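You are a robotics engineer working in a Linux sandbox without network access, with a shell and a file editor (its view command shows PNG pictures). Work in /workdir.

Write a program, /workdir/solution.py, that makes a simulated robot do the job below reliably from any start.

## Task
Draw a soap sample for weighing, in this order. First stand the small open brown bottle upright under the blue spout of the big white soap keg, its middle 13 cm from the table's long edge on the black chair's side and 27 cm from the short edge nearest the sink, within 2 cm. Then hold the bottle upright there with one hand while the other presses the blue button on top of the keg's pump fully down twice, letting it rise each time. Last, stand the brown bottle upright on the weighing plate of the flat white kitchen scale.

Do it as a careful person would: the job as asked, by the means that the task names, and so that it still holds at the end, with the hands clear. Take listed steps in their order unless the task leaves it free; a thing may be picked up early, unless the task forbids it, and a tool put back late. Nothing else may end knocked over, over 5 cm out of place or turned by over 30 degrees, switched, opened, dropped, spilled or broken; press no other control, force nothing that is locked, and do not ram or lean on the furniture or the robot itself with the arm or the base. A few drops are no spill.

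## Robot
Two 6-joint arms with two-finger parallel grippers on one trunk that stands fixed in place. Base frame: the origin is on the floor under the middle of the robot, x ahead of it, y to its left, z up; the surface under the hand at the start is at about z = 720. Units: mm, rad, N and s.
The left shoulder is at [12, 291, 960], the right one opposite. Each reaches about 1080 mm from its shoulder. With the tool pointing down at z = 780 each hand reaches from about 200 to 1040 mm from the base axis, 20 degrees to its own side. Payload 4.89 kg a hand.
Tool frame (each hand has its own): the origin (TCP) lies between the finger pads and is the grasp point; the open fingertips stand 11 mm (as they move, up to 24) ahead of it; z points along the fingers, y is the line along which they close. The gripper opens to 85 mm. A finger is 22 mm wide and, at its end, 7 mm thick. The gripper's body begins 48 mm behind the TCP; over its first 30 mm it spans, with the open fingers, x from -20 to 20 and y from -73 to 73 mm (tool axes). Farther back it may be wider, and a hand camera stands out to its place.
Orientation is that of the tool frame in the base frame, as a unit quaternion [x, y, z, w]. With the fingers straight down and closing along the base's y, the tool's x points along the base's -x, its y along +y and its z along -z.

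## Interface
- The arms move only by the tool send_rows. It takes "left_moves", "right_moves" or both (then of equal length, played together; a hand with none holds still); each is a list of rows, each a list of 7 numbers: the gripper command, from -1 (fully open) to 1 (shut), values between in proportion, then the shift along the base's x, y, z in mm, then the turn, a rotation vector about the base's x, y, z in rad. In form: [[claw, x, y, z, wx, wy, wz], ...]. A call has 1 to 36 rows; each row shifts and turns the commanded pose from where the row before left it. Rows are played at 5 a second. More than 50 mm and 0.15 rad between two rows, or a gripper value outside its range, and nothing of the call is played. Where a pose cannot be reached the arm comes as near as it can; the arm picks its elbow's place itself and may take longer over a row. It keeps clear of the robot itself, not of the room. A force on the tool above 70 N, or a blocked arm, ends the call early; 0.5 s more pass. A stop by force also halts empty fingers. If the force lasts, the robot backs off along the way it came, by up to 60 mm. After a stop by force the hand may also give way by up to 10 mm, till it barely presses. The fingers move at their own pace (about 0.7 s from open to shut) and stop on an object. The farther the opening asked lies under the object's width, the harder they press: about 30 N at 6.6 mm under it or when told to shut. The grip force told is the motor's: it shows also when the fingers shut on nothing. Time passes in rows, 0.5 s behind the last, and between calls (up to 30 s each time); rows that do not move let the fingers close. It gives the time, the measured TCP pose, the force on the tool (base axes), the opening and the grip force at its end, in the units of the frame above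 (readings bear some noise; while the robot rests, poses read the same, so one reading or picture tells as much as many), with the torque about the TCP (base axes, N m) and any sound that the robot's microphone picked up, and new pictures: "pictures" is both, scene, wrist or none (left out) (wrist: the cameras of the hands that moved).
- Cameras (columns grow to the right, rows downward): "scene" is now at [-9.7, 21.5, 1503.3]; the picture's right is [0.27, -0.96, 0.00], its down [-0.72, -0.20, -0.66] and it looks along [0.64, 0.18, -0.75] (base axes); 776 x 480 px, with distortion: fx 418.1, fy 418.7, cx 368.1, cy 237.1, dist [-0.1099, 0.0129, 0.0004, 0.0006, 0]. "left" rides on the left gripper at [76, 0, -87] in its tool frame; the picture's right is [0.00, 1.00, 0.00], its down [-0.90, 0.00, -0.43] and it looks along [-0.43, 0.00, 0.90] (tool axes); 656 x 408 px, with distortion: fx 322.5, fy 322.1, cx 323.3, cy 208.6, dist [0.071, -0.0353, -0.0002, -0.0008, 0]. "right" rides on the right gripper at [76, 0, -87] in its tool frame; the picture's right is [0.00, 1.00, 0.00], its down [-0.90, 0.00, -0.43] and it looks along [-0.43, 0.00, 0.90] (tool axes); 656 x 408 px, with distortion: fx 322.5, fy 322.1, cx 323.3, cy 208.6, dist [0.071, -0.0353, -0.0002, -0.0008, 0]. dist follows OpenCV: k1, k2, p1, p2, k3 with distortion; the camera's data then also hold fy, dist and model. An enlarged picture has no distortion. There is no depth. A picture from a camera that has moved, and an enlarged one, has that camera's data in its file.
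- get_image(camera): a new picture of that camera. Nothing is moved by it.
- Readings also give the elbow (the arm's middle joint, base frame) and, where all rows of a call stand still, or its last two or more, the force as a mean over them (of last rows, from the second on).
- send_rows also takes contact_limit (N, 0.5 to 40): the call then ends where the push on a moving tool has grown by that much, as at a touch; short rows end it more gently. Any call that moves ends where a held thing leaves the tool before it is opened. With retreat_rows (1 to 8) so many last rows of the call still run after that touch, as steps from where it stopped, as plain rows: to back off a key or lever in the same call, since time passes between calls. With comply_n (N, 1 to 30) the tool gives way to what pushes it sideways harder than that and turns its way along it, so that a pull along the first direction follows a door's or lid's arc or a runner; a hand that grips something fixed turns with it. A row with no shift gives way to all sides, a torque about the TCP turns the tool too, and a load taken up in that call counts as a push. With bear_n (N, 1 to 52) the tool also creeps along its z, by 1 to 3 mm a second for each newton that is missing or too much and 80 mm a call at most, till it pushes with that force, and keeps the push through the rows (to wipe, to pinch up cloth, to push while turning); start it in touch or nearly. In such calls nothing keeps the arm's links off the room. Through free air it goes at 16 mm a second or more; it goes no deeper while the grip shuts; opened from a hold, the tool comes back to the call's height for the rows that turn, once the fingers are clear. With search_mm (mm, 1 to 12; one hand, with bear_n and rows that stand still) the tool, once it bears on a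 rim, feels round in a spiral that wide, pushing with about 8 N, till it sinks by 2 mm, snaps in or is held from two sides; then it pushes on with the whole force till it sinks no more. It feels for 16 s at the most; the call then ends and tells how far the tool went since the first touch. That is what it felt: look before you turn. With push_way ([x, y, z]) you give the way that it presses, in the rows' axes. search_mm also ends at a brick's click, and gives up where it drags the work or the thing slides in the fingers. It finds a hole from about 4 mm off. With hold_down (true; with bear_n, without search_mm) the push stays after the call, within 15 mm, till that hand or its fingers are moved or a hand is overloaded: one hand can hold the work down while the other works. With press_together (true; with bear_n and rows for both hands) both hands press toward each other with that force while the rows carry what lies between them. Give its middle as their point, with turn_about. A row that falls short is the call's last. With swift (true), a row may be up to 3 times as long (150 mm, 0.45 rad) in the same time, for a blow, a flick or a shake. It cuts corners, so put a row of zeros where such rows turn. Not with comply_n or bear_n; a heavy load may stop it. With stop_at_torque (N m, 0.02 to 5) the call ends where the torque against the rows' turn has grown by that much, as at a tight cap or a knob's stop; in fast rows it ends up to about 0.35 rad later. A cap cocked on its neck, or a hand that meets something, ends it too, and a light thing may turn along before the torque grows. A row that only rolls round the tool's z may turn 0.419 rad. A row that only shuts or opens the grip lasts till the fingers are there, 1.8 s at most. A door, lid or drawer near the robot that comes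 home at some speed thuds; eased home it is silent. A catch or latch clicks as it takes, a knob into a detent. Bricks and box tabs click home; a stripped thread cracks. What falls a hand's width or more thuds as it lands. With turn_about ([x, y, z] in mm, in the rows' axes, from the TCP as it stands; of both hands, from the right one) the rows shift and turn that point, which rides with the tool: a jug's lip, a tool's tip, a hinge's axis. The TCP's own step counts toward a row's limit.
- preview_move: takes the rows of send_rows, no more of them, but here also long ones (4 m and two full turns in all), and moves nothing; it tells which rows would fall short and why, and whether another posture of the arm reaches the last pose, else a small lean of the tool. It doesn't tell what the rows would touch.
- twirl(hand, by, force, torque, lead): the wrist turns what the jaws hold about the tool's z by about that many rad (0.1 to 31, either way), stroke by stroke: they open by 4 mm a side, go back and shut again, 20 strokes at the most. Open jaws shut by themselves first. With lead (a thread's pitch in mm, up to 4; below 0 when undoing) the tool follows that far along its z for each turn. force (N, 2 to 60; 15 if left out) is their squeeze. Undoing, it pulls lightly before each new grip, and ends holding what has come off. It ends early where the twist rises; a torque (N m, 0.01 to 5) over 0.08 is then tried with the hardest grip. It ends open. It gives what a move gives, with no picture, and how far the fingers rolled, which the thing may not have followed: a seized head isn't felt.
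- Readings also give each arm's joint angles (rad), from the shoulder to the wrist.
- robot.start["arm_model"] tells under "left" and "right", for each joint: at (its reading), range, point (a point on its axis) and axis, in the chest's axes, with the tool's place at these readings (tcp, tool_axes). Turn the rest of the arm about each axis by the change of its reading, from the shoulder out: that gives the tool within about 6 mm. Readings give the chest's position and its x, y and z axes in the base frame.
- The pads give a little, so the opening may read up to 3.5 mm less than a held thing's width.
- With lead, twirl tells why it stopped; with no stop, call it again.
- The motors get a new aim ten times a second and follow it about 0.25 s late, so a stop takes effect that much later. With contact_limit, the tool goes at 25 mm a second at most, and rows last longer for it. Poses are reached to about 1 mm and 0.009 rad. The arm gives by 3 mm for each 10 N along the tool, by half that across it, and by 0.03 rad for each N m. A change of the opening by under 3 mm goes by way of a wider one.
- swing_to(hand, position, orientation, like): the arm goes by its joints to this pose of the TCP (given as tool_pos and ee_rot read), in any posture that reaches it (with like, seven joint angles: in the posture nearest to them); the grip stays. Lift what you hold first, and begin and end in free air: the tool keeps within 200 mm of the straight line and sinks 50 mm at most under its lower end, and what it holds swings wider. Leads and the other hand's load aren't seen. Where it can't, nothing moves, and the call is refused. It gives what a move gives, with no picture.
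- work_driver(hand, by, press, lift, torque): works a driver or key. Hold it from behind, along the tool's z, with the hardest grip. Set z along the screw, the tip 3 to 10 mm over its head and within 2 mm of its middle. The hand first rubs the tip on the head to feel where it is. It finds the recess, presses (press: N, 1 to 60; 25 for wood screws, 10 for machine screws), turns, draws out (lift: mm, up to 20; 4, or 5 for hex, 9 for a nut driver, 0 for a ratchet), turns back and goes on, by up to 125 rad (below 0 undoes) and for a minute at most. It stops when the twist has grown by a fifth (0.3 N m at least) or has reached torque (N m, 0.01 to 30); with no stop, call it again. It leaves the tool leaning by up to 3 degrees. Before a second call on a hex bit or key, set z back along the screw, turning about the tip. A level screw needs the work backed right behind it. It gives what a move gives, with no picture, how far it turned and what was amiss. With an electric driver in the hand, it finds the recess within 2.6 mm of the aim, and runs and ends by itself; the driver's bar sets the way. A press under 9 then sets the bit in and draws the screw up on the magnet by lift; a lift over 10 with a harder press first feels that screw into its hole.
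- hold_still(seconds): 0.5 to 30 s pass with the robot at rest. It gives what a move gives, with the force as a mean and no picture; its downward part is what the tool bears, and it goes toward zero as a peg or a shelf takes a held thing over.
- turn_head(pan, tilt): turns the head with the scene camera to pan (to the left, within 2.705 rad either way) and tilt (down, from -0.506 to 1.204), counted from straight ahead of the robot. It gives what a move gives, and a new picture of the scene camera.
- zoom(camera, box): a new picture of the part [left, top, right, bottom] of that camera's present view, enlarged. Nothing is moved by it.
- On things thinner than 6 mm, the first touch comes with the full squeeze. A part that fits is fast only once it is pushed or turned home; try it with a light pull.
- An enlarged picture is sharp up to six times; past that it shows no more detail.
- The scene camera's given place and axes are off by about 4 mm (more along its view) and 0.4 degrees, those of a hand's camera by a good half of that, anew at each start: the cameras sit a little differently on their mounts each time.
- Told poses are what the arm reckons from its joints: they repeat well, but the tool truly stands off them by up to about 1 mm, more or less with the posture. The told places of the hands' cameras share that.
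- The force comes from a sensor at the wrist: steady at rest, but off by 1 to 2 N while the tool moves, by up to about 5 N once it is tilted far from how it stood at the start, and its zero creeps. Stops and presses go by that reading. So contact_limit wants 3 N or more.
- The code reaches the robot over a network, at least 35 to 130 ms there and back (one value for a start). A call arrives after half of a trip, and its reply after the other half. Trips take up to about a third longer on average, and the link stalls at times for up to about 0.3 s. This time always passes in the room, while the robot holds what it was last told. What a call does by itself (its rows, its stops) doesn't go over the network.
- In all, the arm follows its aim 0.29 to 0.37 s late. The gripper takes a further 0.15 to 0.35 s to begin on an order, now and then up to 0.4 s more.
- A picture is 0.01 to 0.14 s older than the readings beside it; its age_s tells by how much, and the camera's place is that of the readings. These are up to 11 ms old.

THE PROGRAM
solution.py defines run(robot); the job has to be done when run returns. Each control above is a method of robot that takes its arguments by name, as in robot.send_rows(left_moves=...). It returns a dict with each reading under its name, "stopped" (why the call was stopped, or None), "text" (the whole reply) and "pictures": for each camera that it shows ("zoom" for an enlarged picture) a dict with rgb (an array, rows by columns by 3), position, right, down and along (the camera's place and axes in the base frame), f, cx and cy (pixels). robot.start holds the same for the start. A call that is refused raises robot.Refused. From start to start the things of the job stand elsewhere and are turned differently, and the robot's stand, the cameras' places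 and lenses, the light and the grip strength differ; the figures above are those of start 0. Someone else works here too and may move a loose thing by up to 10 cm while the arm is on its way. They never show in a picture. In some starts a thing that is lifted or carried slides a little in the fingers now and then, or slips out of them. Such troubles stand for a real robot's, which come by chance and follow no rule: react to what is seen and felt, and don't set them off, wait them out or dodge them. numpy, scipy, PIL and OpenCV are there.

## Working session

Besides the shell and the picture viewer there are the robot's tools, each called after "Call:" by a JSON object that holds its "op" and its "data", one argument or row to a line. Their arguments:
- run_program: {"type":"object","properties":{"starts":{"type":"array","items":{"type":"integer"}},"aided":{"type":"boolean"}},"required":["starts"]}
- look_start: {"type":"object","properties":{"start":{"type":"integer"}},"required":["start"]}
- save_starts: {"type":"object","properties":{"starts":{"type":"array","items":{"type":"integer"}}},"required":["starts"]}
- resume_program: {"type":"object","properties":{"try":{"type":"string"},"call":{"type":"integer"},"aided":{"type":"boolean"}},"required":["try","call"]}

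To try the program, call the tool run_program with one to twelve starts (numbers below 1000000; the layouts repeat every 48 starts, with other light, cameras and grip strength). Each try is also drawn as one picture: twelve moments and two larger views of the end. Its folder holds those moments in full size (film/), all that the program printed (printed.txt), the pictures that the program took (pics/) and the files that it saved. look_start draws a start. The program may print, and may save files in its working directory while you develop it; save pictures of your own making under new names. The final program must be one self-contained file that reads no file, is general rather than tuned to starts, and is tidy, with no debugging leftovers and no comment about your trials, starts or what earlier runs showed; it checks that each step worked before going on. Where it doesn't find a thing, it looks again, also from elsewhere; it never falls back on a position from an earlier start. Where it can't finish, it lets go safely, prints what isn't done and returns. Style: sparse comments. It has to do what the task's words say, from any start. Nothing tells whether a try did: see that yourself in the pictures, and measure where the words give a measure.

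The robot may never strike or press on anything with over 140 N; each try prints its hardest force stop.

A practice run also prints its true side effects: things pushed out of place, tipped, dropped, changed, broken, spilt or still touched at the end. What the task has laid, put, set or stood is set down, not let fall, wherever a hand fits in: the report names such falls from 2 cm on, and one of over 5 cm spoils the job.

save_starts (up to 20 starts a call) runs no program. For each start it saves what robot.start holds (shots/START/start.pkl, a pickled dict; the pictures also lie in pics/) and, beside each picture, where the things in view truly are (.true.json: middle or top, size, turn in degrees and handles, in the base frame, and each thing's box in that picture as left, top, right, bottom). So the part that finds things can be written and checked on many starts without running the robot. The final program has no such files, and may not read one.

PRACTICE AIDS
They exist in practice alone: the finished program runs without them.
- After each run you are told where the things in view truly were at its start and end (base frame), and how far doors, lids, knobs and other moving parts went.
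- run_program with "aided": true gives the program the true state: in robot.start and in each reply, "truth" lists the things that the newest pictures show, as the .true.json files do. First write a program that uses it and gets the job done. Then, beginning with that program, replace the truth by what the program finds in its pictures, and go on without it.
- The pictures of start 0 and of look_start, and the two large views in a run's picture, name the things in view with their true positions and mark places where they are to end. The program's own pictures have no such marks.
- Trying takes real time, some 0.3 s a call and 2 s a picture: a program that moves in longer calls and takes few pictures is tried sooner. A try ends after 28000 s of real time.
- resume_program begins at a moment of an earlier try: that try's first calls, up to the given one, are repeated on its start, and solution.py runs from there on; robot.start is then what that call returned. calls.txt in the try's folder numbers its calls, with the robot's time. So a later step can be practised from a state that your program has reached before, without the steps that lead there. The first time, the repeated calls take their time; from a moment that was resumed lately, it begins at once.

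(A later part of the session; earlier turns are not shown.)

```bash
cd /workdir; ls; ls dev; wc -l dev/main.py; sed -n 1,330p dev/main.py
```

```text
dev
pics
runs
shots
solution.py
start0
aided.py
aided2.py
at.py
brief.sh
buttons.py
cam.py
displays.py
extra.py
kegs.py
load.py
m1.png
m2.png
main.py
main_old_findkeg.py
main_v1.py
main_v2.py
main_v3.py
main_v4.py
main_v4a.py
main_v4b.py
mc.py
montage.py
part1.py
part2.py
probe.py
probe2.py
show.py
strokes.py
test1.py
test2.py
test3.py
test4.py
test5.py
test_bottle.py
test_button.py
test_keg.py
test_room.py
test_tip.py
trace.py
1135 dev/main.py
"""Draw a soap sample: stand the bottle under the spout, pump twice, stand it on the scale."""
from collections import namedtuple
from itertools import combinations, product

import cv2
import numpy as np
from scipy import ndimage, sparse
from scipy.sparse.csgraph import dijkstra
from scipy.spatial.transform import Rotation

# Lengths are in mm; heights count from the table top.
TABLE_Z = 720.0
UP = np.array([0.0, 0.0, 1.0])
AREA = np.array([[150.0, -500.0], [1150.0, 750.0]])
SPOT_FROM_EDGES, SPOT_TOLERANCE = np.array([130.0, 270.0]), 20.0

BOTTLE_RADIUS, BOTTLE_HEIGHT = 20.0, 100.0
KEG_RADIUS, KEG_SHOULDER, COLLAR_WIDTH, COLLAR_HEIGHT = 90.0, 215.0, 60.0, 243.0
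BUTTON_RADIUS, BUTTON_MIDDLE, BUTTON_TOP, PUMP_STROKE = 25.0, 326.0, 335.0, 40.0
SPOUT_RADIUS, SPOUT_REACH, SPOUT_ARM, SPOUT_TIP = 5.2, 150.0, 260.0, 135.0
SCALE_HALF, SCALE_HEIGHT, PLATE_OFFSET = np.array([110.0, 85.0]), 18.0, 18.0
KEY_OFFSET = np.array([86.0, 55.0])
CAPPED_RADIUS, CAPPED_HEIGHT, LOW_HEIGHT = 20.0, 108.0, 34.0
# Round shapes as convex parts, each a list of (radius, height).
BOTTLE_SHAPE = [[(18, 0), (20, 6), (20, 67), (13, 80), (9, 84)], [(9, 82), (9, BOTTLE_HEIGHT)]]
BUTTON_SHAPE = [[(20, 317), (24, 322), (24, 330), (17, 336), (4, 338)]]

SIDE_TILT, TOP_TILT = np.radians([45.0, 12.0])
GRIP_HEIGHTS, GRIP_DEPTH = {SIDE_TILT: 45.0, TOP_TILT: 62.0}, 2.0
LOOK_BACK, LOOK_RISE, LAST_LOOK = 130.0, 80.0, 60.0
CARRY_LIFT, LEG_LENGTH = 17.0, 45.0
RIM_OUTER, RIM_MIDDLE, RIM_INNER = 38.0, 8.0, -28.0
SPOUT_APPROACH, SPOUT_SIDE_LOOK = np.radians([132.0, 80.0])
COLLAR_APPROACHES = np.radians(np.arange(20.0, 91.0, 5.0))
COLLAR_TILT, COLLAR_WAY_IN, KEG_PLAY = np.radians([50.0, 40.0, 6.0])
COLLAR_BACK, TRAVEL_HEIGHT = 90.0, 410.0
PRESS_TILTS, PRESS_POINT = np.radians(np.arange(28.0, 77.0, 3.0)), np.array([11.0, 0.0, 24.0])
OPEN, AJAR, SHUT = -1.0, -0.75, 1.0
# Spheres (x, y, z, radius) in tool axes that cover fingers, body, wrist and camera.
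HAND_SPHERES = np.array(
    [(0, side * y, z, r) for side in (-1, 1)
     for y, z, r in ((40, 8, 13), (40, -10, 13), (46, -28, 18), (52, -50, 20), (52, -75, 20))]
    + [(0, 0, -z, 41) for z in (115, 155, 200, 242, 270)]
    + [(0, 0, -75, 30), (79, 0, -101, 20), (55, 0, -113, 12), (-38, 0, -106, 24)], float)


def unit(v):
    return v / np.linalg.norm(v, axis=-1, keepdims=True)


def level(angle):
    return np.stack([np.cos(angle), np.sin(angle), np.zeros_like(angle)], axis=-1)


def heading(v):
    return np.arctan2(v[..., 1], v[..., 0])


def at_height(point, height):
    return np.array([point[0], point[1], TABLE_Z + height])


def apart(a, b):
    return np.linalg.norm((a - b)[..., :2], axis=-1)


def span(half, step):
    return np.arange(-round(half / step), round(half / step) + 1) * step


def sheet(origin, first, a, second, b):
    return origin + a[:, None, None] * first + b[None, :, None] * second


def table_grid(step, height=0.0):
    xs, ys = (np.arange(lo, hi + 1, step) for lo, hi in AREA.T)
    return sheet((TABLE_Z + height) * UP, level(0.0), xs, level(np.pi / 2), ys)


class Keg(namedtuple("Keg", "button tip")):
    """The pump's button and the spout's opening; the angle points from one to the other."""

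    @classmethod
    def with_spout(cls, tip, angle):
        return cls(at_height(tip - SPOUT_REACH * level(angle), BUTTON_MIDDLE), at_height(tip, SPOUT_TIP))

    @property
    def angle(self):
        return heading(self.tip - self.button)

    def azimuth(self, arm, offset):
        """The direction this far off the spout's, for a hand that comes from the arm's side."""
        return self.angle - offset * np.sign((arm.shoulder - self.button) @ level(self.angle + np.pi / 2))


class Scale(namedtuple("Scale", "middle angle")):
    """The scale's top face; its angle points from the display to the plate."""

    @property
    def plate(self):
        return self.middle + PLATE_OFFSET * level(self.angle)

    @property
    def key(self):
        return self.middle - KEY_OFFSET @ level(self.angle + np.array([0.0, np.pi / 2]))

    def outside(self, points):
        """Level distance from the outline, negative within it."""
        axes = level(self.angle + np.array([0.0, np.pi / 2]))
        over = np.abs((points - self.middle) @ axes.T) - SCALE_HALF
        return np.linalg.norm(np.maximum(over, 0), axis=-1) + np.minimum(over.max(axis=-1), 0)


class View:
    """A white-balanced picture that can be sampled at points given in this frame."""

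    def __init__(self, picture, frame, open_fingers=False):
        self.position = frame.inv().apply(picture["position"])
        self.axes = frame.inv().apply([picture[k] for k in ("right", "down", "along")])
        self.focal = np.array([picture["f"], picture.get("fy", picture["f"])])
        self.centre = np.array([picture["cx"], picture["cy"]])
        self.dist = np.asarray(picture.get("dist", np.zeros(5)), float)
        rgb = cv2.GaussianBlur(np.asarray(picture["rgb"], np.float32), (0, 0), 0.7)
        grey = rgb.mean(axis=2)
        low, high = np.percentile(grey, [70, 95])
        rgb /= np.maximum(np.median(rgb[(grey >= low) & (grey <= high)], axis=0), 1)
        if open_fingers:
            rows, cols = np.indices(grey.shape)
            x, y = (cols - self.centre[0]) / self.focal[0], (rows - self.centre[1]) / self.focal[1]
            rgb[(y > 0.11) & (np.abs(x) > 0.23) & (y > 0.62 * np.abs(x) - 0.22)] = np.nan
        self.rgb = rgb
        self.value = rgb.max(axis=2)
        self.blue = (rgb[..., 2] - rgb[..., 0]) / (self.value + 0.1)

    def project(self, points):
        local = (points - self.position) @ self.axes.T
        depth = np.maximum(local[..., 2], 1.0)
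        x, y = local[..., 0] / depth, local[..., 1] / depth
        k1, k2, p1, p2, k3 = self.dist
        r2 = np.minimum(x * x + y * y, 2.5)
        gain = 1 + r2 * (k1 + r2 * (k2 + r2 * k3)) + 2 * (p1 * y + p2 * x)
        return np.stack([x * gain + p2 * r2, y * gain + p1 * r2], axis=-1) * self.focal + self.centre

    def sample(self, image, points):
        """The image at these points, NaN where they are not seen."""
        pixels = self.project(points)
        return ndimage.map_coordinates(image, [pixels[..., 1], pixels[..., 0]], order=1, cval=np.nan)

    def sideways(self, points):
        return level(heading(points - self.position) + np.pi / 2)


def triangulate(views, points):
    """The place nearest to the lines of sight through these points, and the step from it to each line."""
    sights = np.array(points) - [view.position for view in views]
    across = np.eye(3) - np.einsum("vi,vj->vij", unit(sights), unit(sights))
    weighted = across / (400.0 ** 2 + np.sum(sights ** 2, axis=1))[:, None, None]
    place = np.linalg.solve(weighted.sum(axis=0), np.einsum("vij,vj->i", weighted, points))
    return place, np.einsum("vij,vj->vi", across, points - place)


def peak(scores):
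    return np.unravel_index(np.argmax(scores), scores.shape)


def find_buttons(view):
    """Round blue patches of the button's size, as points at the button's height."""
    grid = table_grid(2.0, BUTTON_MIDDLE)
    blue = ndimage.binary_fill_holes(view.sample(view.blue, grid) > 0.3)
    labels, count = ndimage.label(ndimage.binary_opening(blue, iterations=2))
    found = []
    for label in range(1, count + 1):
        patch = grid[labels == label]
        middle = patch.mean(axis=0)
        width = np.ptp(patch @ view.sideways(middle))
        if abs(width - 2 * BUTTON_RADIUS) < 10 and apart(patch, middle).max() < 2.2 * BUTTON_RADIUS:
            found.append(middle)
    return found


def find_keg(view):
    """A blue button with a blue spout that reaches out below it and bends down."""
    ways = level(np.radians(np.arange(0.0, 360.0, 1.5)))[:, None]
    out = np.r_[np.linspace(45, SPOUT_REACH - 25, 8), np.full(8, SPOUT_REACH)][:, None]
    height = np.r_[np.full(8, SPOUT_ARM), np.linspace(SPOUT_TIP + 10, SPOUT_ARM - 25, 8)][:, None]
    blue, distances = view.blue > 0.3, ndimage.distance_transform_edt
    best, best_score = None, 0.75
    for button in find_buttons(view):
        pixel = np.linalg.norm(button - view.position) / view.focal[0]
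        thin = blue & (pixel * distances(pixel * distances(blue) < 13) > 19)
        tubes = at_height(button, 0) + out * ways + height * UP
        scores = np.nan_to_num(np.exp(-(view.sample(pixel * distances(~thin), tubes) / 8) ** 2)).mean(axis=1)
        way = unit(ways[scores > scores.max() - 0.02].mean(axis=(0, 1)))
        if scores.max() > best_score:
            best, best_score = Keg(button, at_height(button + SPOUT_REACH * way, SPOUT_TIP)), scores.max()
    return best


def find_tip(view, guess):
    """A point on the line of sight to the middle of the spout's opening, the lower end of a long blue tube."""
    step = 0.25
    across, rise = span(40, step), span(60, step) + 15
    side = view.sideways(guess)
    blue = np.nan_to_num(view.sample(view.blue, sheet(guess, UP, rise, side, across)))
    bar = np.sign(SPOUT_RADIUS - np.abs(span(2 * SPOUT_RADIUS, step))) * step ** 2 / (2 * SPOUT_RADIUS)
    lengths = ndimage.convolve1d((blue > 0.25).sum(axis=0, dtype=float), bar) * (np.abs(across) < 30)
    column = np.argmax(lengths)
    if lengths[column] < 20:
        return None
    tube = blue > 0.42 * np.median(blue[blue[:, column] > 0.25, column])
    tube &= np.abs(across - across[column]) < 2 * SPOUT_RADIUS
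    stretches = ndimage.find_objects(ndimage.label(tube[:, column])[0])
    end = max((rows for rows, in stretches), key=lambda rows: rows.stop - rows.start).start
    rim = SPOUT_RADIUS * abs(view.position[2] - guess[2]) / apart(view.position, guess)
    tube = tube[end + round((rim + 3) / step):end + round((rim + 15) / step)]
    slim = np.logical_and.accumulate(np.abs(tube.sum(axis=1) * step - 2 * SPOUT_RADIUS) < 4)
    if end == 0 or slim.sum() * step < 4:
        return None
    return guess + (rise[end] + rim) * UP + across[np.nonzero(tube[slim])[1]].mean() * side


def outline(view, shape, foot, lowest):
    """Points on an upright shape's silhouette from this height up, with their outward normals."""
    ring = level(np.linspace(0, 2 * np.pi, 48, endpoint=False))
    hulls = []
    for profile in shape:
        solid = np.concatenate([foot + radius * ring + height * UP for radius, height in profile])
        pixels = view.project(solid).astype(np.float32)
        order = cv2.convexHull(pixels, returnPoints=False).ravel()
        hulls.append((solid[np.r_[order, order[0]]], pixels[order]))
    points, normals = [], []
    for loop, own in hulls:
        way = np.r_[0, np.cumsum(np.linalg.norm(np.diff(loop, axis=0), axis=1))]
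        rim = np.stack([np.interp(np.arange(0, way[-1], 2.5), way, c) for c in loop.T], axis=1)
        normal = unit(np.cross(np.gradient(rim, axis=0), rim - view.position))
        normal *= np.sign(np.sum(normal * (rim - rim.mean(axis=0))))
        keep = rim[:, 2] - foot[2] > lowest - 0.1
        for _, other in hulls:
            if other is not own:
                keep &= [cv2.pointPolygonTest(other, tuple(p), False) < 0 for p in view.project(rim)]
        points.append(rim[keep])
        normals.append(normal[keep])
    return np.concatenate(points), np.concatenate(normals)


def fit_shape(view, image, shape, foot, ways, lowest=0.0):
    """Shift a shape that is dark in the image by up to each way; give its foot and the share of outline seen."""
    pixel = np.linalg.norm(foot + shape[0][0][1] * UP - view.position) / view.focal[0]
    for half, count, gap in ((1.0, 13, 3.0), (0.25, 9, 1.5), (0.08, 9, 0.7), (0.02, 5, 0.7)):
        points, normals = outline(view, shape, foot, lowest)
        shifts = np.array(list(product(np.linspace(-half, half, count), repeat=len(ways)))) @ ways
        edge, offset = shifts[:, None] + points, max(gap, pixel) * normals
        inner, outer = (np.minimum(view.sample(image, edge + s * offset), 0.8) for s in (-1, 1))
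        foot = foot + shifts[np.argmax(np.nansum(outer - inner, axis=1))]
    points, normals = outline(view, shape, foot, lowest)
    inner, outer = (view.sample(image, points + s * max(2.0, 1.5 * pixel) * normals) for s in (-1, 1))
    return foot, np.mean((inner < 0.5) & (outer > 1.3 * inner + 0.03))


def bottle_guesses(view, height, near):
    """Places where something dark of the bottle's size stands, after the place where it is expected."""
    grid = table_grid(4.0, height)
    side, front = view.sideways(grid), level(heading(view.position - grid))
    dark = np.clip((0.6 - view.value) / 0.25, 0, 1)
    inside = [(14, 0, 6), (0, 0, 45), (0, 0, 75), (0, 0, 93), (0, -13, 25), (0, 13, 25), (0, -13, 58), (0, 13, 58)]
    beside = [(32, 0, 0), (0, -28, 25), (0, 28, 25), (0, -28, 58), (0, 28, 58), (0, -22, 96), (0, 22, 96)]
    scores = np.zeros(grid.shape[:2])
    for probes, sign in ((inside, 1), (beside, -1)):
        for ahead, out, up in probes:
            darkness = view.sample(dark, grid + ahead * front + out * side + up * UP)
            scores += sign / len(probes) * np.nan_to_num(darkness)
    if near is not None:
        scores[apart(grid, near) > 140] = 0
        yield at_height(near, height)
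    for _ in range(4):
        if scores.max() > 0.45:
            guess = grid[peak(scores)]
            scores[apart(grid, guess) < 45] = 0
            yield guess


def find_bottle(view, height=0.0, near=None):
    """The foot of the brown bottle standing at this height, or None, and how well it fits."""
    best, best_fit = None, 0.65
    for guess in bottle_guesses(view, height, near):
        # A camera that looks along the table needs some play in height for its mounting error.
        flatness = apart(guess, view.position) / np.linalg.norm(guess + 45.0 * UP - view.position)
        foot, fit = fit_shape(view, view.value, BOTTLE_SHAPE, guess, np.diag([18.0, 18.0, 6.0 * flatness ** 4]))
        body = sheet(foot, UP, np.linspace(15, 65, 11), view.sideways(foot), span(12, 3))
        red, green, blue = (np.median(np.nan_to_num(view.sample(view.rgb[..., c], body))) for c in range(3))
        if fit > best_fit and 1.1 * max(green, blue) < red < 0.5:
            best, best_fit = at_height(foot, height), fit
    return best, best_fit


def find_scale(view):
    """Match a light slab with a shaded rim, a display and a dark key."""
    step = 2.5
    grid = table_grid(step, SCALE_HEIGHT)
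    plan = view.sample(view.rgb[..., 0], grid)
    seen = ~np.isnan(plan)
    plan = np.log(np.clip(np.nan_to_num(plan, nan=1.0), 0.2, None))
    detail = np.clip(plan - ndimage.gaussian_filter(plan, 14 / step), -0.08, 0.08) * seen
    window = sheet(0.0, level(0.0), span(150, step), level(np.pi / 2), span(150, step))

    def match(angle):
        along, left = window @ level(angle), window @ level(angle + np.pi / 2)
        model = Scale(np.zeros(3), angle)
        outside, key = model.outside(window), apart(window, model.key)
        display = np.maximum(np.abs(along + KEY_OFFSET[0]) - 13, np.abs(left) - 31)
        kernel = np.zeros(outside.shape, np.float32)
        for light, shade, weight in (((outside > -9) & (outside < -2), (outside > 1) & (outside < 8), 0.5),
                                     ((key > 13) & (key < 19), key < 8, 0.25),
                                     ((display > 2) & (display < 8), display < -1, 0.25)):
            kernel += weight * (light / light.sum() - shade / shade.sum())
        scores = cv2.filter2D(detail.astype(np.float32), -1, kernel, borderType=cv2.BORDER_CONSTANT)
        return scores.max() / 0.16, angle, peak(scores)

    _, angle, _ = max(match(a) for a in np.radians(np.arange(-180.0, 180.0, 6.0)))
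    score, angle, cell = max(match(a) for a in angle + np.radians(span(4, 1.0)))
    return Scale(grid[cell], angle) if score > 0.45 else None


def edge_distances(views, point):
    """How far the point lies from the table's far edge and from its right edge."""
    depths, angles = np.arange(50.0, 400.0, 2.0), np.radians(span(20, 1.0))
    steps = np.zeros((len(angles), 2, len(depths)))
    for i, angle in enumerate(angles):
        far, right = level(angle), level(angle - np.pi / 2)
        for j, (out, along) in enumerate(((far, -right), (right, -far))):
```

```bash
cd /workdir; sed -n 330,720p dev/main.py
```

```text
        for j, (out, along) in enumerate(((far, -right), (right, -far))):
            lines = sheet(at_height(point, 0), out, depths, along, np.arange(0.0, 450.0, 6.0))
            for view in views:
                inner, outer = (view.sample(view.value, lines + s * out) for s in (-3, 3))
                steps[i, j] += np.nansum(np.clip(inner - outer, -0.3, 0.3), axis=1)
    return depths[steps[np.argmax(steps.max(axis=2).sum(axis=1))].argmax(axis=1)]


def label_pattern(view):
    shade = np.log(view.rgb.mean(axis=2) + 0.1)
    return np.clip(cv2.GaussianBlur(shade, (0, 0), 2.5) - cv2.GaussianBlur(shade, (0, 0), 7), -0.1, 0.1)


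def label_shift(gripped, now, foot):
    """How far the held bottle has moved between two pictures of the hand; foot is its place in the first."""
    front = foot + BOTTLE_RADIUS * level(heading(gripped.position - foot))
    corners = sheet(front, UP, np.array([8.0, 58.0]), gripped.sideways(foot), np.array([-14.0, 14.0]))
    pixels = gripped.project(corners).reshape(-1, 2)
    left, top = np.maximum(pixels.min(axis=0), 0).astype(int)
    right, bottom = np.minimum(pixels.max(axis=0), np.subtract(gripped.value.shape[::-1], 12)).astype(int)
    scores = cv2.matchTemplate(label_pattern(now)[:, left - 12:right + 12],
                               label_pattern(gripped)[top:bottom, left:right], cv2.TM_CCOEFF_NORMED)
    shift = abs(peak(scores)[0] - top) * apart(front, gripped.position) / gripped.focal[1]
    return shift, scores.max()


def find_clutter(views, step):
    """A height map of the red-capped bottles and of the low green, yellow and orange things."""
    grid = table_grid(step)
    nearest = np.full((2, *grid.shape[:2]), np.inf)
    found = np.zeros(nearest.shape, bool)
    for view in views:
        red, green, blue = np.moveaxis(view.rgb, 2, 0)
        caps = (red > 0.4) & (red > 2 * green) & (red > 1.8 * blue)
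        low = (green > 0.3) & ((green > 1.25 * blue) | (green > 1.3 * red) & (green > blue))
        caps, low = (np.where(np.isnan(red), np.nan, mask) for mask in (caps, low))
        seen = np.array([view.sample(caps, grid + (CAPPED_HEIGHT - 10) * UP),
                         np.minimum(*(view.sample(low, grid + h * UP) for h in (15.0, LOW_HEIGHT - 5)))])
        distance = np.where(np.isnan(seen), np.inf, apart(grid, view.position))
        found = np.where(distance < nearest, seen > 0.5, found)
        nearest = np.minimum(distance, nearest)
    caps, low = (ndimage.binary_opening(ndimage.binary_closing(mask)) for mask in found)
    heights = LOW_HEIGHT * low
    labels, count = ndimage.label(caps)
    for label in range(1, count + 1):
        heights[apart(grid, grid[labels == label].mean(axis=0)) < CAPPED_RADIUS] = CAPPED_HEIGHT
    return heights


def attitude(azimuth, tilt):
    """The tool leaning from straight down toward this azimuth, its camera underneath."""
    return Rotation.from_euler("ZY", [azimuth, np.pi - tilt])


def grip_pose(foot, azimuth, tilt=SIDE_TILT, back=0.0, rise=0.0):
    turn = attitude(azimuth, tilt)
    return foot + (GRIP_HEIGHTS[tilt] + rise) * UP - turn.apply([0, 0, GRIP_DEPTH + back]), turn


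def collar_pose(keg, approach, back=0.0):
    way_in, turn = (attitude(keg.angle - approach, tilt) for tilt in (COLLAR_WAY_IN, COLLAR_TILT))
    return at_height(keg.button, COLLAR_HEIGHT) - back * way_in.apply(UP), turn


class Arm:
    """Where an arm's hand, wrist and forearm end lie for a pose of its tool."""

    SPARE_LENGTH = 12.0
    # How near the wrist can come to the shoulder's axis, by its height.
    CRAMPED = [260.0, 398.0, 460.0], [285.0, 249.0, 210.0]

    def __init__(self, model, chest, frame):
        points, axes = np.array(model["point"]), np.array(model["axis"])
        tcp, along = np.array(model["tcp"]), np.array(model["tool_axes"][2])
        self.shoulder = frame.inv().apply(points[0] + chest)
        self.tool_length = (tcp - points[5]) @ along
        wrist = tcp - self.tool_length * along
        self.link = np.linalg.norm(wrist - points[5])
        self.offset = (wrist - points[0]) @ axes[1]
        self.length = np.linalg.norm(np.cross(np.diff(points[2:5], axis=0), axes[1]), axis=1).sum()

    def wrist(self, tcp, turn):
        """The wrist's place, the link behind it and the step from there across to the forearm."""
        along = turn.apply(UP)
        wrist = tcp - self.tool_length * along
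        sine = np.clip(self.offset / apart(wrist, self.shoulder), -1, 1)
        normal = level(heading(wrist - self.shoulder) - np.arcsin(sine) + np.pi / 2)
        return wrist, self.link * unit(np.cross(normal, along)), -self.offset * normal

    def reaches(self, tcp, turn):
        return np.linalg.norm(sum(self.wrist(tcp, turn)) - self.shoulder) < self.length - self.SPARE_LENGTH

    def elbow_room(self, tcp, turn):
        wrist = tcp - self.tool_length * turn.apply(UP)
        return apart(wrist, self.shoulder) - np.interp(wrist[..., 2] - TABLE_Z, *self.CRAMPED)

    def eased(self, tcp, turn):
        """The pose, moved out or in where the arm cannot fold or stretch so far."""
        out = level(heading(tcp - self.shoulder))
        while self.elbow_room(tcp, turn) > 0 and not self.reaches(tcp, turn):
            tcp = tcp - 5 * out
        return tcp - min(self.elbow_room(tcp, turn), 0) * out, turn

    def backed_off(self, foot, azimuth, tilt, back, rise):
        """The pose this far back from a grip, more steeply over it where the arm cannot fold so far."""
        tcp, turn = grip_pose(foot, azimuth, tilt, back, rise)
        while self.elbow_room(tcp, turn) < 0 and (foot - tcp) @ level(azimuth) > 5:
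            tcp = tcp + 3 * level(azimuth)
        return tcp, turn

    def spheres(self, tcp, turn):
        for *centre, radius in HAND_SPHERES:
            yield tcp + turn.apply(centre), radius
        wrist, link, across = self.wrist(tcp, turn)
        for share in (0.6, 1.0, 1.28):
            yield wrist + share * link, 42.0
        for share in (0.5, 1.0):
            yield wrist + link + share * across, 46.0


class Room:
    """The free space over the table, and ways through it for the hand with the bottle."""

    STEP = 6.0

    def __init__(self, views, keg, scale, arm, alone):
        self.scale, self.arm = scale, arm
        self.azimuths = np.radians(np.arange(-135.0, 136.0 if alone else 46.0, 7.5))
        grid = table_grid(self.STEP)
        heights = find_clutter(views, self.STEP)
        from_keg = apart(grid, keg.button)
        top = np.interp(from_keg, [30, 31, KEG_RADIUS], [BUTTON_TOP, SPOUT_ARM, KEG_SHOULDER])
        heights = np.where(from_keg < KEG_RADIUS, top, heights)
        heights[apart(grid, scale.key) < 14] = SCALE_HEIGHT + 4
        self.floor_room = self.STEP * ndimage.distance_transform_edt(heights == 0)[..., None]
        heights = np.maximum(heights, SCALE_HEIGHT * (scale.outside(grid) < 0))
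        solid = np.arange(0.0, 400.0, self.STEP) <= heights[..., None]
        solid[heights == 0] = False
        bend = at_height(keg.tip, SPOUT_ARM)
        spout = np.r_[np.linspace(keg.tip, bend, 40), np.linspace(bend, at_height(keg.button, SPOUT_ARM), 40)]
        for way in level(np.arange(4) * np.pi / 2):
            solid[tuple(np.rint(self.cells(spout + SPOUT_RADIUS * way)).astype(int))] = True
        self.air_room = self.STEP * ndimage.distance_transform_edt(~solid)

    def cells(self, points):
        return np.moveaxis(np.atleast_2d(points) - at_height(AREA[0], 0), -1, 0) / self.STEP

    def room(self, distances, points):
        return ndimage.map_coordinates(distances, self.cells(points), order=1, mode="nearest")

    def hand_room(self, tcp, turn):
        rooms = [self.room(self.air_room, centre) - radius for centre, radius in self.arm.spheres(tcp, turn)]
        return np.minimum(np.min(rooms, axis=0), self.arm.elbow_room(tcp, turn))

    def strain(self, foot, azimuth):
        return np.abs(azimuth - heading(foot - self.arm.shoulder) + np.radians(15.0))

    def grip_room(self, foot, azimuth, tilt):
        return min(self.hand_room(*grip_pose(foot, azimuth, tilt, back))[0] for back in np.linspace(0, LOOK_BACK, 6))

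    def grip_azimuth(self, foot, tilt=SIDE_TILT, failed=()):
        def merit(azimuth):
            room = self.grip_room(foot, azimuth, tilt)
            tried = any(abs(azimuth - other) < 0.2 for other in failed)
            return 2.0 * min(room, 10.0) + 0.5 * min(room, 28.0) - 10.0 * self.strain(foot, azimuth) - 8.0 * tried

        return max(self.azimuths, key=merit)

    def best_grip(self, foot, failed):
        """Azimuth and tilt of a grip from the side, or from above where the bottle is hemmed in."""
        grips = [(self.grip_azimuth(foot, tilt, failed), tilt) for tilt in (SIDE_TILT, TOP_TILT)]
        return max(grips, key=lambda grip: min(self.grip_room(foot, *grip), 8.0))

    def is_open(self, foot):
        return self.scale.outside(foot) > RIM_OUTER and self.grip_room(foot, self.grip_azimuth(foot), SIDE_TILT) > 16

    def carry_height(self, points):
        return TABLE_Z + CARRY_LIFT + SCALE_HEIGHT * (self.scale.outside(points) < RIM_OUTER)

    def cheapest_path(self, start, goal, tilt):
        """Rows of (x, y, azimuth) from start to goal that keep bottle and hand clear."""
        step, azimuths = 12.0, self.azimuths[::2]
        xs, ys = (np.arange(min(a, b) - 180, max(a, b) + 180, step) for a, b in zip(start[:2], goal[:2]))
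        feet = sheet(0.0, level(0.0), xs, level(np.pi / 2), ys)
        feet[..., 2] = self.carry_height(feet)
        outside = self.scale.outside(feet)
        base = 1 + 3 * ((outside > RIM_INNER) & (outside < RIM_OUTER + step))
        base = base + np.maximum(BOTTLE_RADIUS + 35 - self.room(self.floor_room, feet), 0) ** 2 / 25
        cost = np.stack([base + np.maximum(25 - self.hand_room(*grip_pose(feet, a, tilt)), 0) ** 2 / 15
                         + self.strain(feet, a) for a in azimuths], axis=-1)
        nodes = np.stack(np.meshgrid(xs, ys, azimuths, indexing="ij"), axis=-1).reshape(-1, 3)
        index = np.arange(cost.size).reshape(cost.shape)
        padded = np.pad(index, 1, constant_values=-1)
        others = np.lib.stride_tricks.sliding_window_view(padded, (3, 3, 3)).reshape(-1, 27)[:, 14:]
        first, second = np.nonzero(others >= 0)[0], others[others >= 0]
        metric, cost = np.array([1.0, 1.0, 80.0]), cost.ravel()
        weights = np.linalg.norm((nodes[first] - nodes[second]) * metric, axis=1) * (cost[first] + cost[second])
        graph = sparse.csr_matrix((weights, (first, second)), shape=(cost.size, cost.size))
        begin, end = (np.argmin(np.linalg.norm((nodes - p) * metric, axis=1)) for p in (start, goal))
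        toward = dijkstra(graph, directed=False, indices=end, return_predecessors=True)[1]
        path = [begin]
        while path[-1] != end:
            path.append(toward[path[-1]])
        path = np.vstack([start, ndimage.uniform_filter1d(nodes[path], 3, axis=0)[1:-1], goal])
        way = np.r_[0, np.cumsum(np.linalg.norm(np.diff(path, axis=0) * metric, axis=1))]
        return np.stack([np.interp(np.linspace(0, way[-1], int(way[-1]) + 2), way, c) for c in path.T], axis=1)

    def route(self, foot, azimuth, tilt, goal, goal_azimuth):
        """Short legs (foot, azimuth), low over the table and stepping up at the scale's rim."""
        path = self.cheapest_path(np.r_[foot[:2], azimuth], np.r_[goal[:2], goal_azimuth], tilt)
        zones = np.digitize(self.scale.outside(path), [RIM_INNER, RIM_MIDDLE, RIM_OUTER])
        marks = np.unique(np.r_[0, np.flatnonzero(np.diff(zones)), len(path) - 1])
        legs, height = [], foot[2]
        for first, last in zip(marks, marks[1:]):
            stops = np.linspace(first, last, int(np.ceil((last - first) / LEG_LENGTH)) + 1).astype(int)
            wanted = self.carry_height(path[last])
            for x, y, turn in path[stops[1:] if wanted == height else stops]:
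                legs.append((np.array([x, y, wanted]), turn))
            height = wanted
        return legs


class Unfinished(Exception):
    """A step of the job cannot be completed."""


class Body:
    """The robot's moves and pictures, with its newest readings."""

    def __init__(self, robot):
        self.robot = robot
        self.state = dict(robot.start)
        self.claw = {"left": OPEN, "right": OPEN}
        self.head = self.frame = self.arms = None
        self.face(0.0)

    def face(self, angle):
        """From now on, places and moves are given in the base's axes turned left by this angle."""
        start = self.robot.start
        self.frame = Rotation.from_rotvec(angle * UP)
        self.arms = {hand: Arm(start["arm_model"][hand], start["chest position"], self.frame) for hand in self.claw}

    def position(self, hand):
        return self.frame.inv().apply(self.state[hand + "_tool_pos"])

    def turn(self, hand):
        return self.frame.inv() * Rotation.from_quat(self.state[hand + "_ee_rot"])

    def opening(self, hand):
        return self.state[hand + "_gripper_width"]

    def play(self, changes, speed, settle=0, **options):
        """Shift and turn each hand evenly by its six numbers; true if nothing stopped it."""
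        count = int(np.ceil(max(max(1, 5 * np.linalg.norm(c[:3]) / speed, np.linalg.norm(c[3:]) / 0.11)
                                for c in changes.values())))
        steps = {hand: self.frame.apply(change.reshape(2, 3)).ravel() / count for hand, change in changes.items()}
        rows = {hand + "_moves": [[self.claw[hand], *step.tolist()]] * count
                + [[self.claw[hand]] + [0.0] * 6] * settle for hand, step in steps.items()}
        for first in range(0, count + settle, 36):
            self.state.update(self.robot.send_rows(**{k: r[first:first + 36] for k, r in rows.items()}, **options))
            if self.state["stopped"]:
                return False
        return True

    def lack(self, hand, position, turn):
        return np.r_[position - self.position(hand), (turn * self.turn(hand).inv()).as_rotvec()]

    def move(self, poses, speed=200.0):
        changes = {hand: self.lack(hand, *pose) for hand, pose in poses.items()}
        for settle in (1, 5):
            if not self.play(changes, speed, settle):
                break
            lacks = [self.lack(hand, *pose) for hand, pose in poses.items()]
            if all(np.linalg.norm(lack[:3]) < 8 and np.linalg.norm(lack[3:]) < 0.06 for lack in lacks):
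                return
            changes = dict.fromkeys(poses, np.zeros(6))
        raise Unfinished(self.state["stopped"] or "a pose is out of reach")

    def creep(self, hand, pose):
        """Go slowly to the pose; false if something is touched on the way."""
        return self.play({hand: self.lack(hand, *pose)}, 25.0, settle=1, contact_limit=8.0)

    def climb(self, hand):
        rise = TABLE_Z + TRAVEL_HEIGHT - self.position(hand)[2]
        if rise > 10 and not self.shift(hand, rise * UP, 25.0, contact_limit=10.0):
            raise Unfinished(f"the {hand} hand is caught on something")

    def travel(self, hand, position, turn):
        """Go to the pose by a way above everything on the table."""
        self.climb(hand)
        for place in (at_height(position, TRAVEL_HEIGHT), position):
            self.move({hand: (place, turn)}, 150.0)

    def shift(self, hand, offset, speed, **options):
        return self.play({hand: np.r_[offset, np.zeros(3)]}, speed, **options)

    def set_claw(self, hand, claw):
        self.claw[hand] = claw
        self.shift(hand, np.zeros(3), 1.0, settle=1)

    def release(self, hand, claw, width):
        for _ in range(3):
            self.set_claw(hand, claw)
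            if self.opening(hand) > width + 20:
                return
        raise Unfinished("the fingers do not open")

    def hand_view(self, hand, mask=True):
        picture = self.robot.get_image(camera=hand)["pictures"][hand]
        return View(picture, self.frame, open_fingers=mask and self.claw[hand] != SHUT)

    def head_view(self, tilt):
        reply = self.robot.turn_head(pan=float(self.frame.as_rotvec()[2]), tilt=tilt)
        self.state.update(reply)
        self.head = View(reply["pictures"]["scene"], self.frame)
        return self.head

    def head_close_up(self, point, half_height):
        size = np.array(self.head.value.shape[::-1])
        half = half_height * self.head.focal[0] / np.linalg.norm(point - self.head.position) * size / size[1]
        middle = np.clip(self.head.project(point), half, size - 1 - half)
        box = [int(v) for v in (*(middle - half), *(middle + half))]
        return View(self.robot.zoom(camera="scene", box=box)["pictures"]["zoom"], self.frame)


class Job:
    """The holder carries and holds the bottle, the presser works the pump, the watcher looks down on the keg."""

    def __init__(self, robot):
        self.body = Body(robot)
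        self.holder, self.presser, self.watcher = "left", "right", None
        self.keg = self.keg_home = self.scale = self.room = self.stand_by = None
        self.foot = self.azimuth = self.gripped = None
        self.tilt, self.keg_turned = SIDE_TILT, False

    # Looking

    def look_around(self):
        """Find the keg with the head, and face the table so that the spout points to the left."""
        body, down = self.body, attitude(0.0, 0.0)
        for spread, tilt in ((380, 0.85), (470, 0.75), (240, 0.8), (540, 0.7)):
            body.face(0.0)
            body.move({"left": (at_height([430, spread], 530), down), "right": (at_height([430, -spread], 530), down)})
            for pan in (0.0, -0.7, 0.7):
                body.face(pan)
                glimpse = find_keg(body.head_view(tilt))
                if glimpse and abs(glimpse.angle - np.pi / 2) < 1.0:
                    body.face(pan + glimpse.angle - np.pi / 2)
                    view = body.head_view(tilt)
                    self.keg, self.scale = find_keg(view), find_scale(view)
                if self.keg:
                    return
        raise Unfinished("the keg was not found")

    def share_out(self):
        if not self.body.arms[self.holder].reaches(*grip_pose(*self.under_spout())):
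            self.holder, self.presser = self.presser, self.holder
        self.watcher = self.presser
        self.stand_by = {self.presser: self.over_keg()}
        if apart(self.over_keg()[0], self.keg.button) > 260:
            self.watcher = self.holder
            self.stand_by = {self.presser: (self.body.position(self.presser), self.body.turn(self.presser))}

    def over_keg(self):
        arm = self.body.arms[self.watcher]
        azimuth = self.keg.azimuth(arm, np.pi / 2)
        place = self.keg.button + 40 * level(self.keg.angle) - 170 * level(azimuth)
        return arm.eased(at_height(place, 480), attitude(azimuth, 0.0))

    def over_table(self):
        place = self.scale.plate + [-90, -50, 0] if self.scale else self.keg.tip + [-280, 200, 0]
        return at_height(place, 420), attitude(0.0, 0.0)

    def look_down(self, offset=0.0):
        """Pictures from over the keg and from over the table."""
        posts = [(hand, self.body.arms[hand].eased(position + offset, turn))
                 for hand, (position, turn) in ((self.watcher, self.over_keg()), (self.holder, self.over_table()))]
        views = []
        for hand, pose in posts:
            self.body.move({**dict(posts), hand: pose})
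            views.append(self.body.hand_view(hand))
        return views

    def survey(self):
        """Look down till scale and bottle are seen, and map the clutter."""
        views, scale, foot = [], None, None
        for offset in ([0, 0, 0], [-150, 0, 60], [80, 0, 60], [-200, -100, 80], [-200, 120, 80]):
            pair = self.look_down(offset)
            views += pair
            scale = scale or find_scale(pair[1]) or find_scale(pair[0])
            if scale:
```

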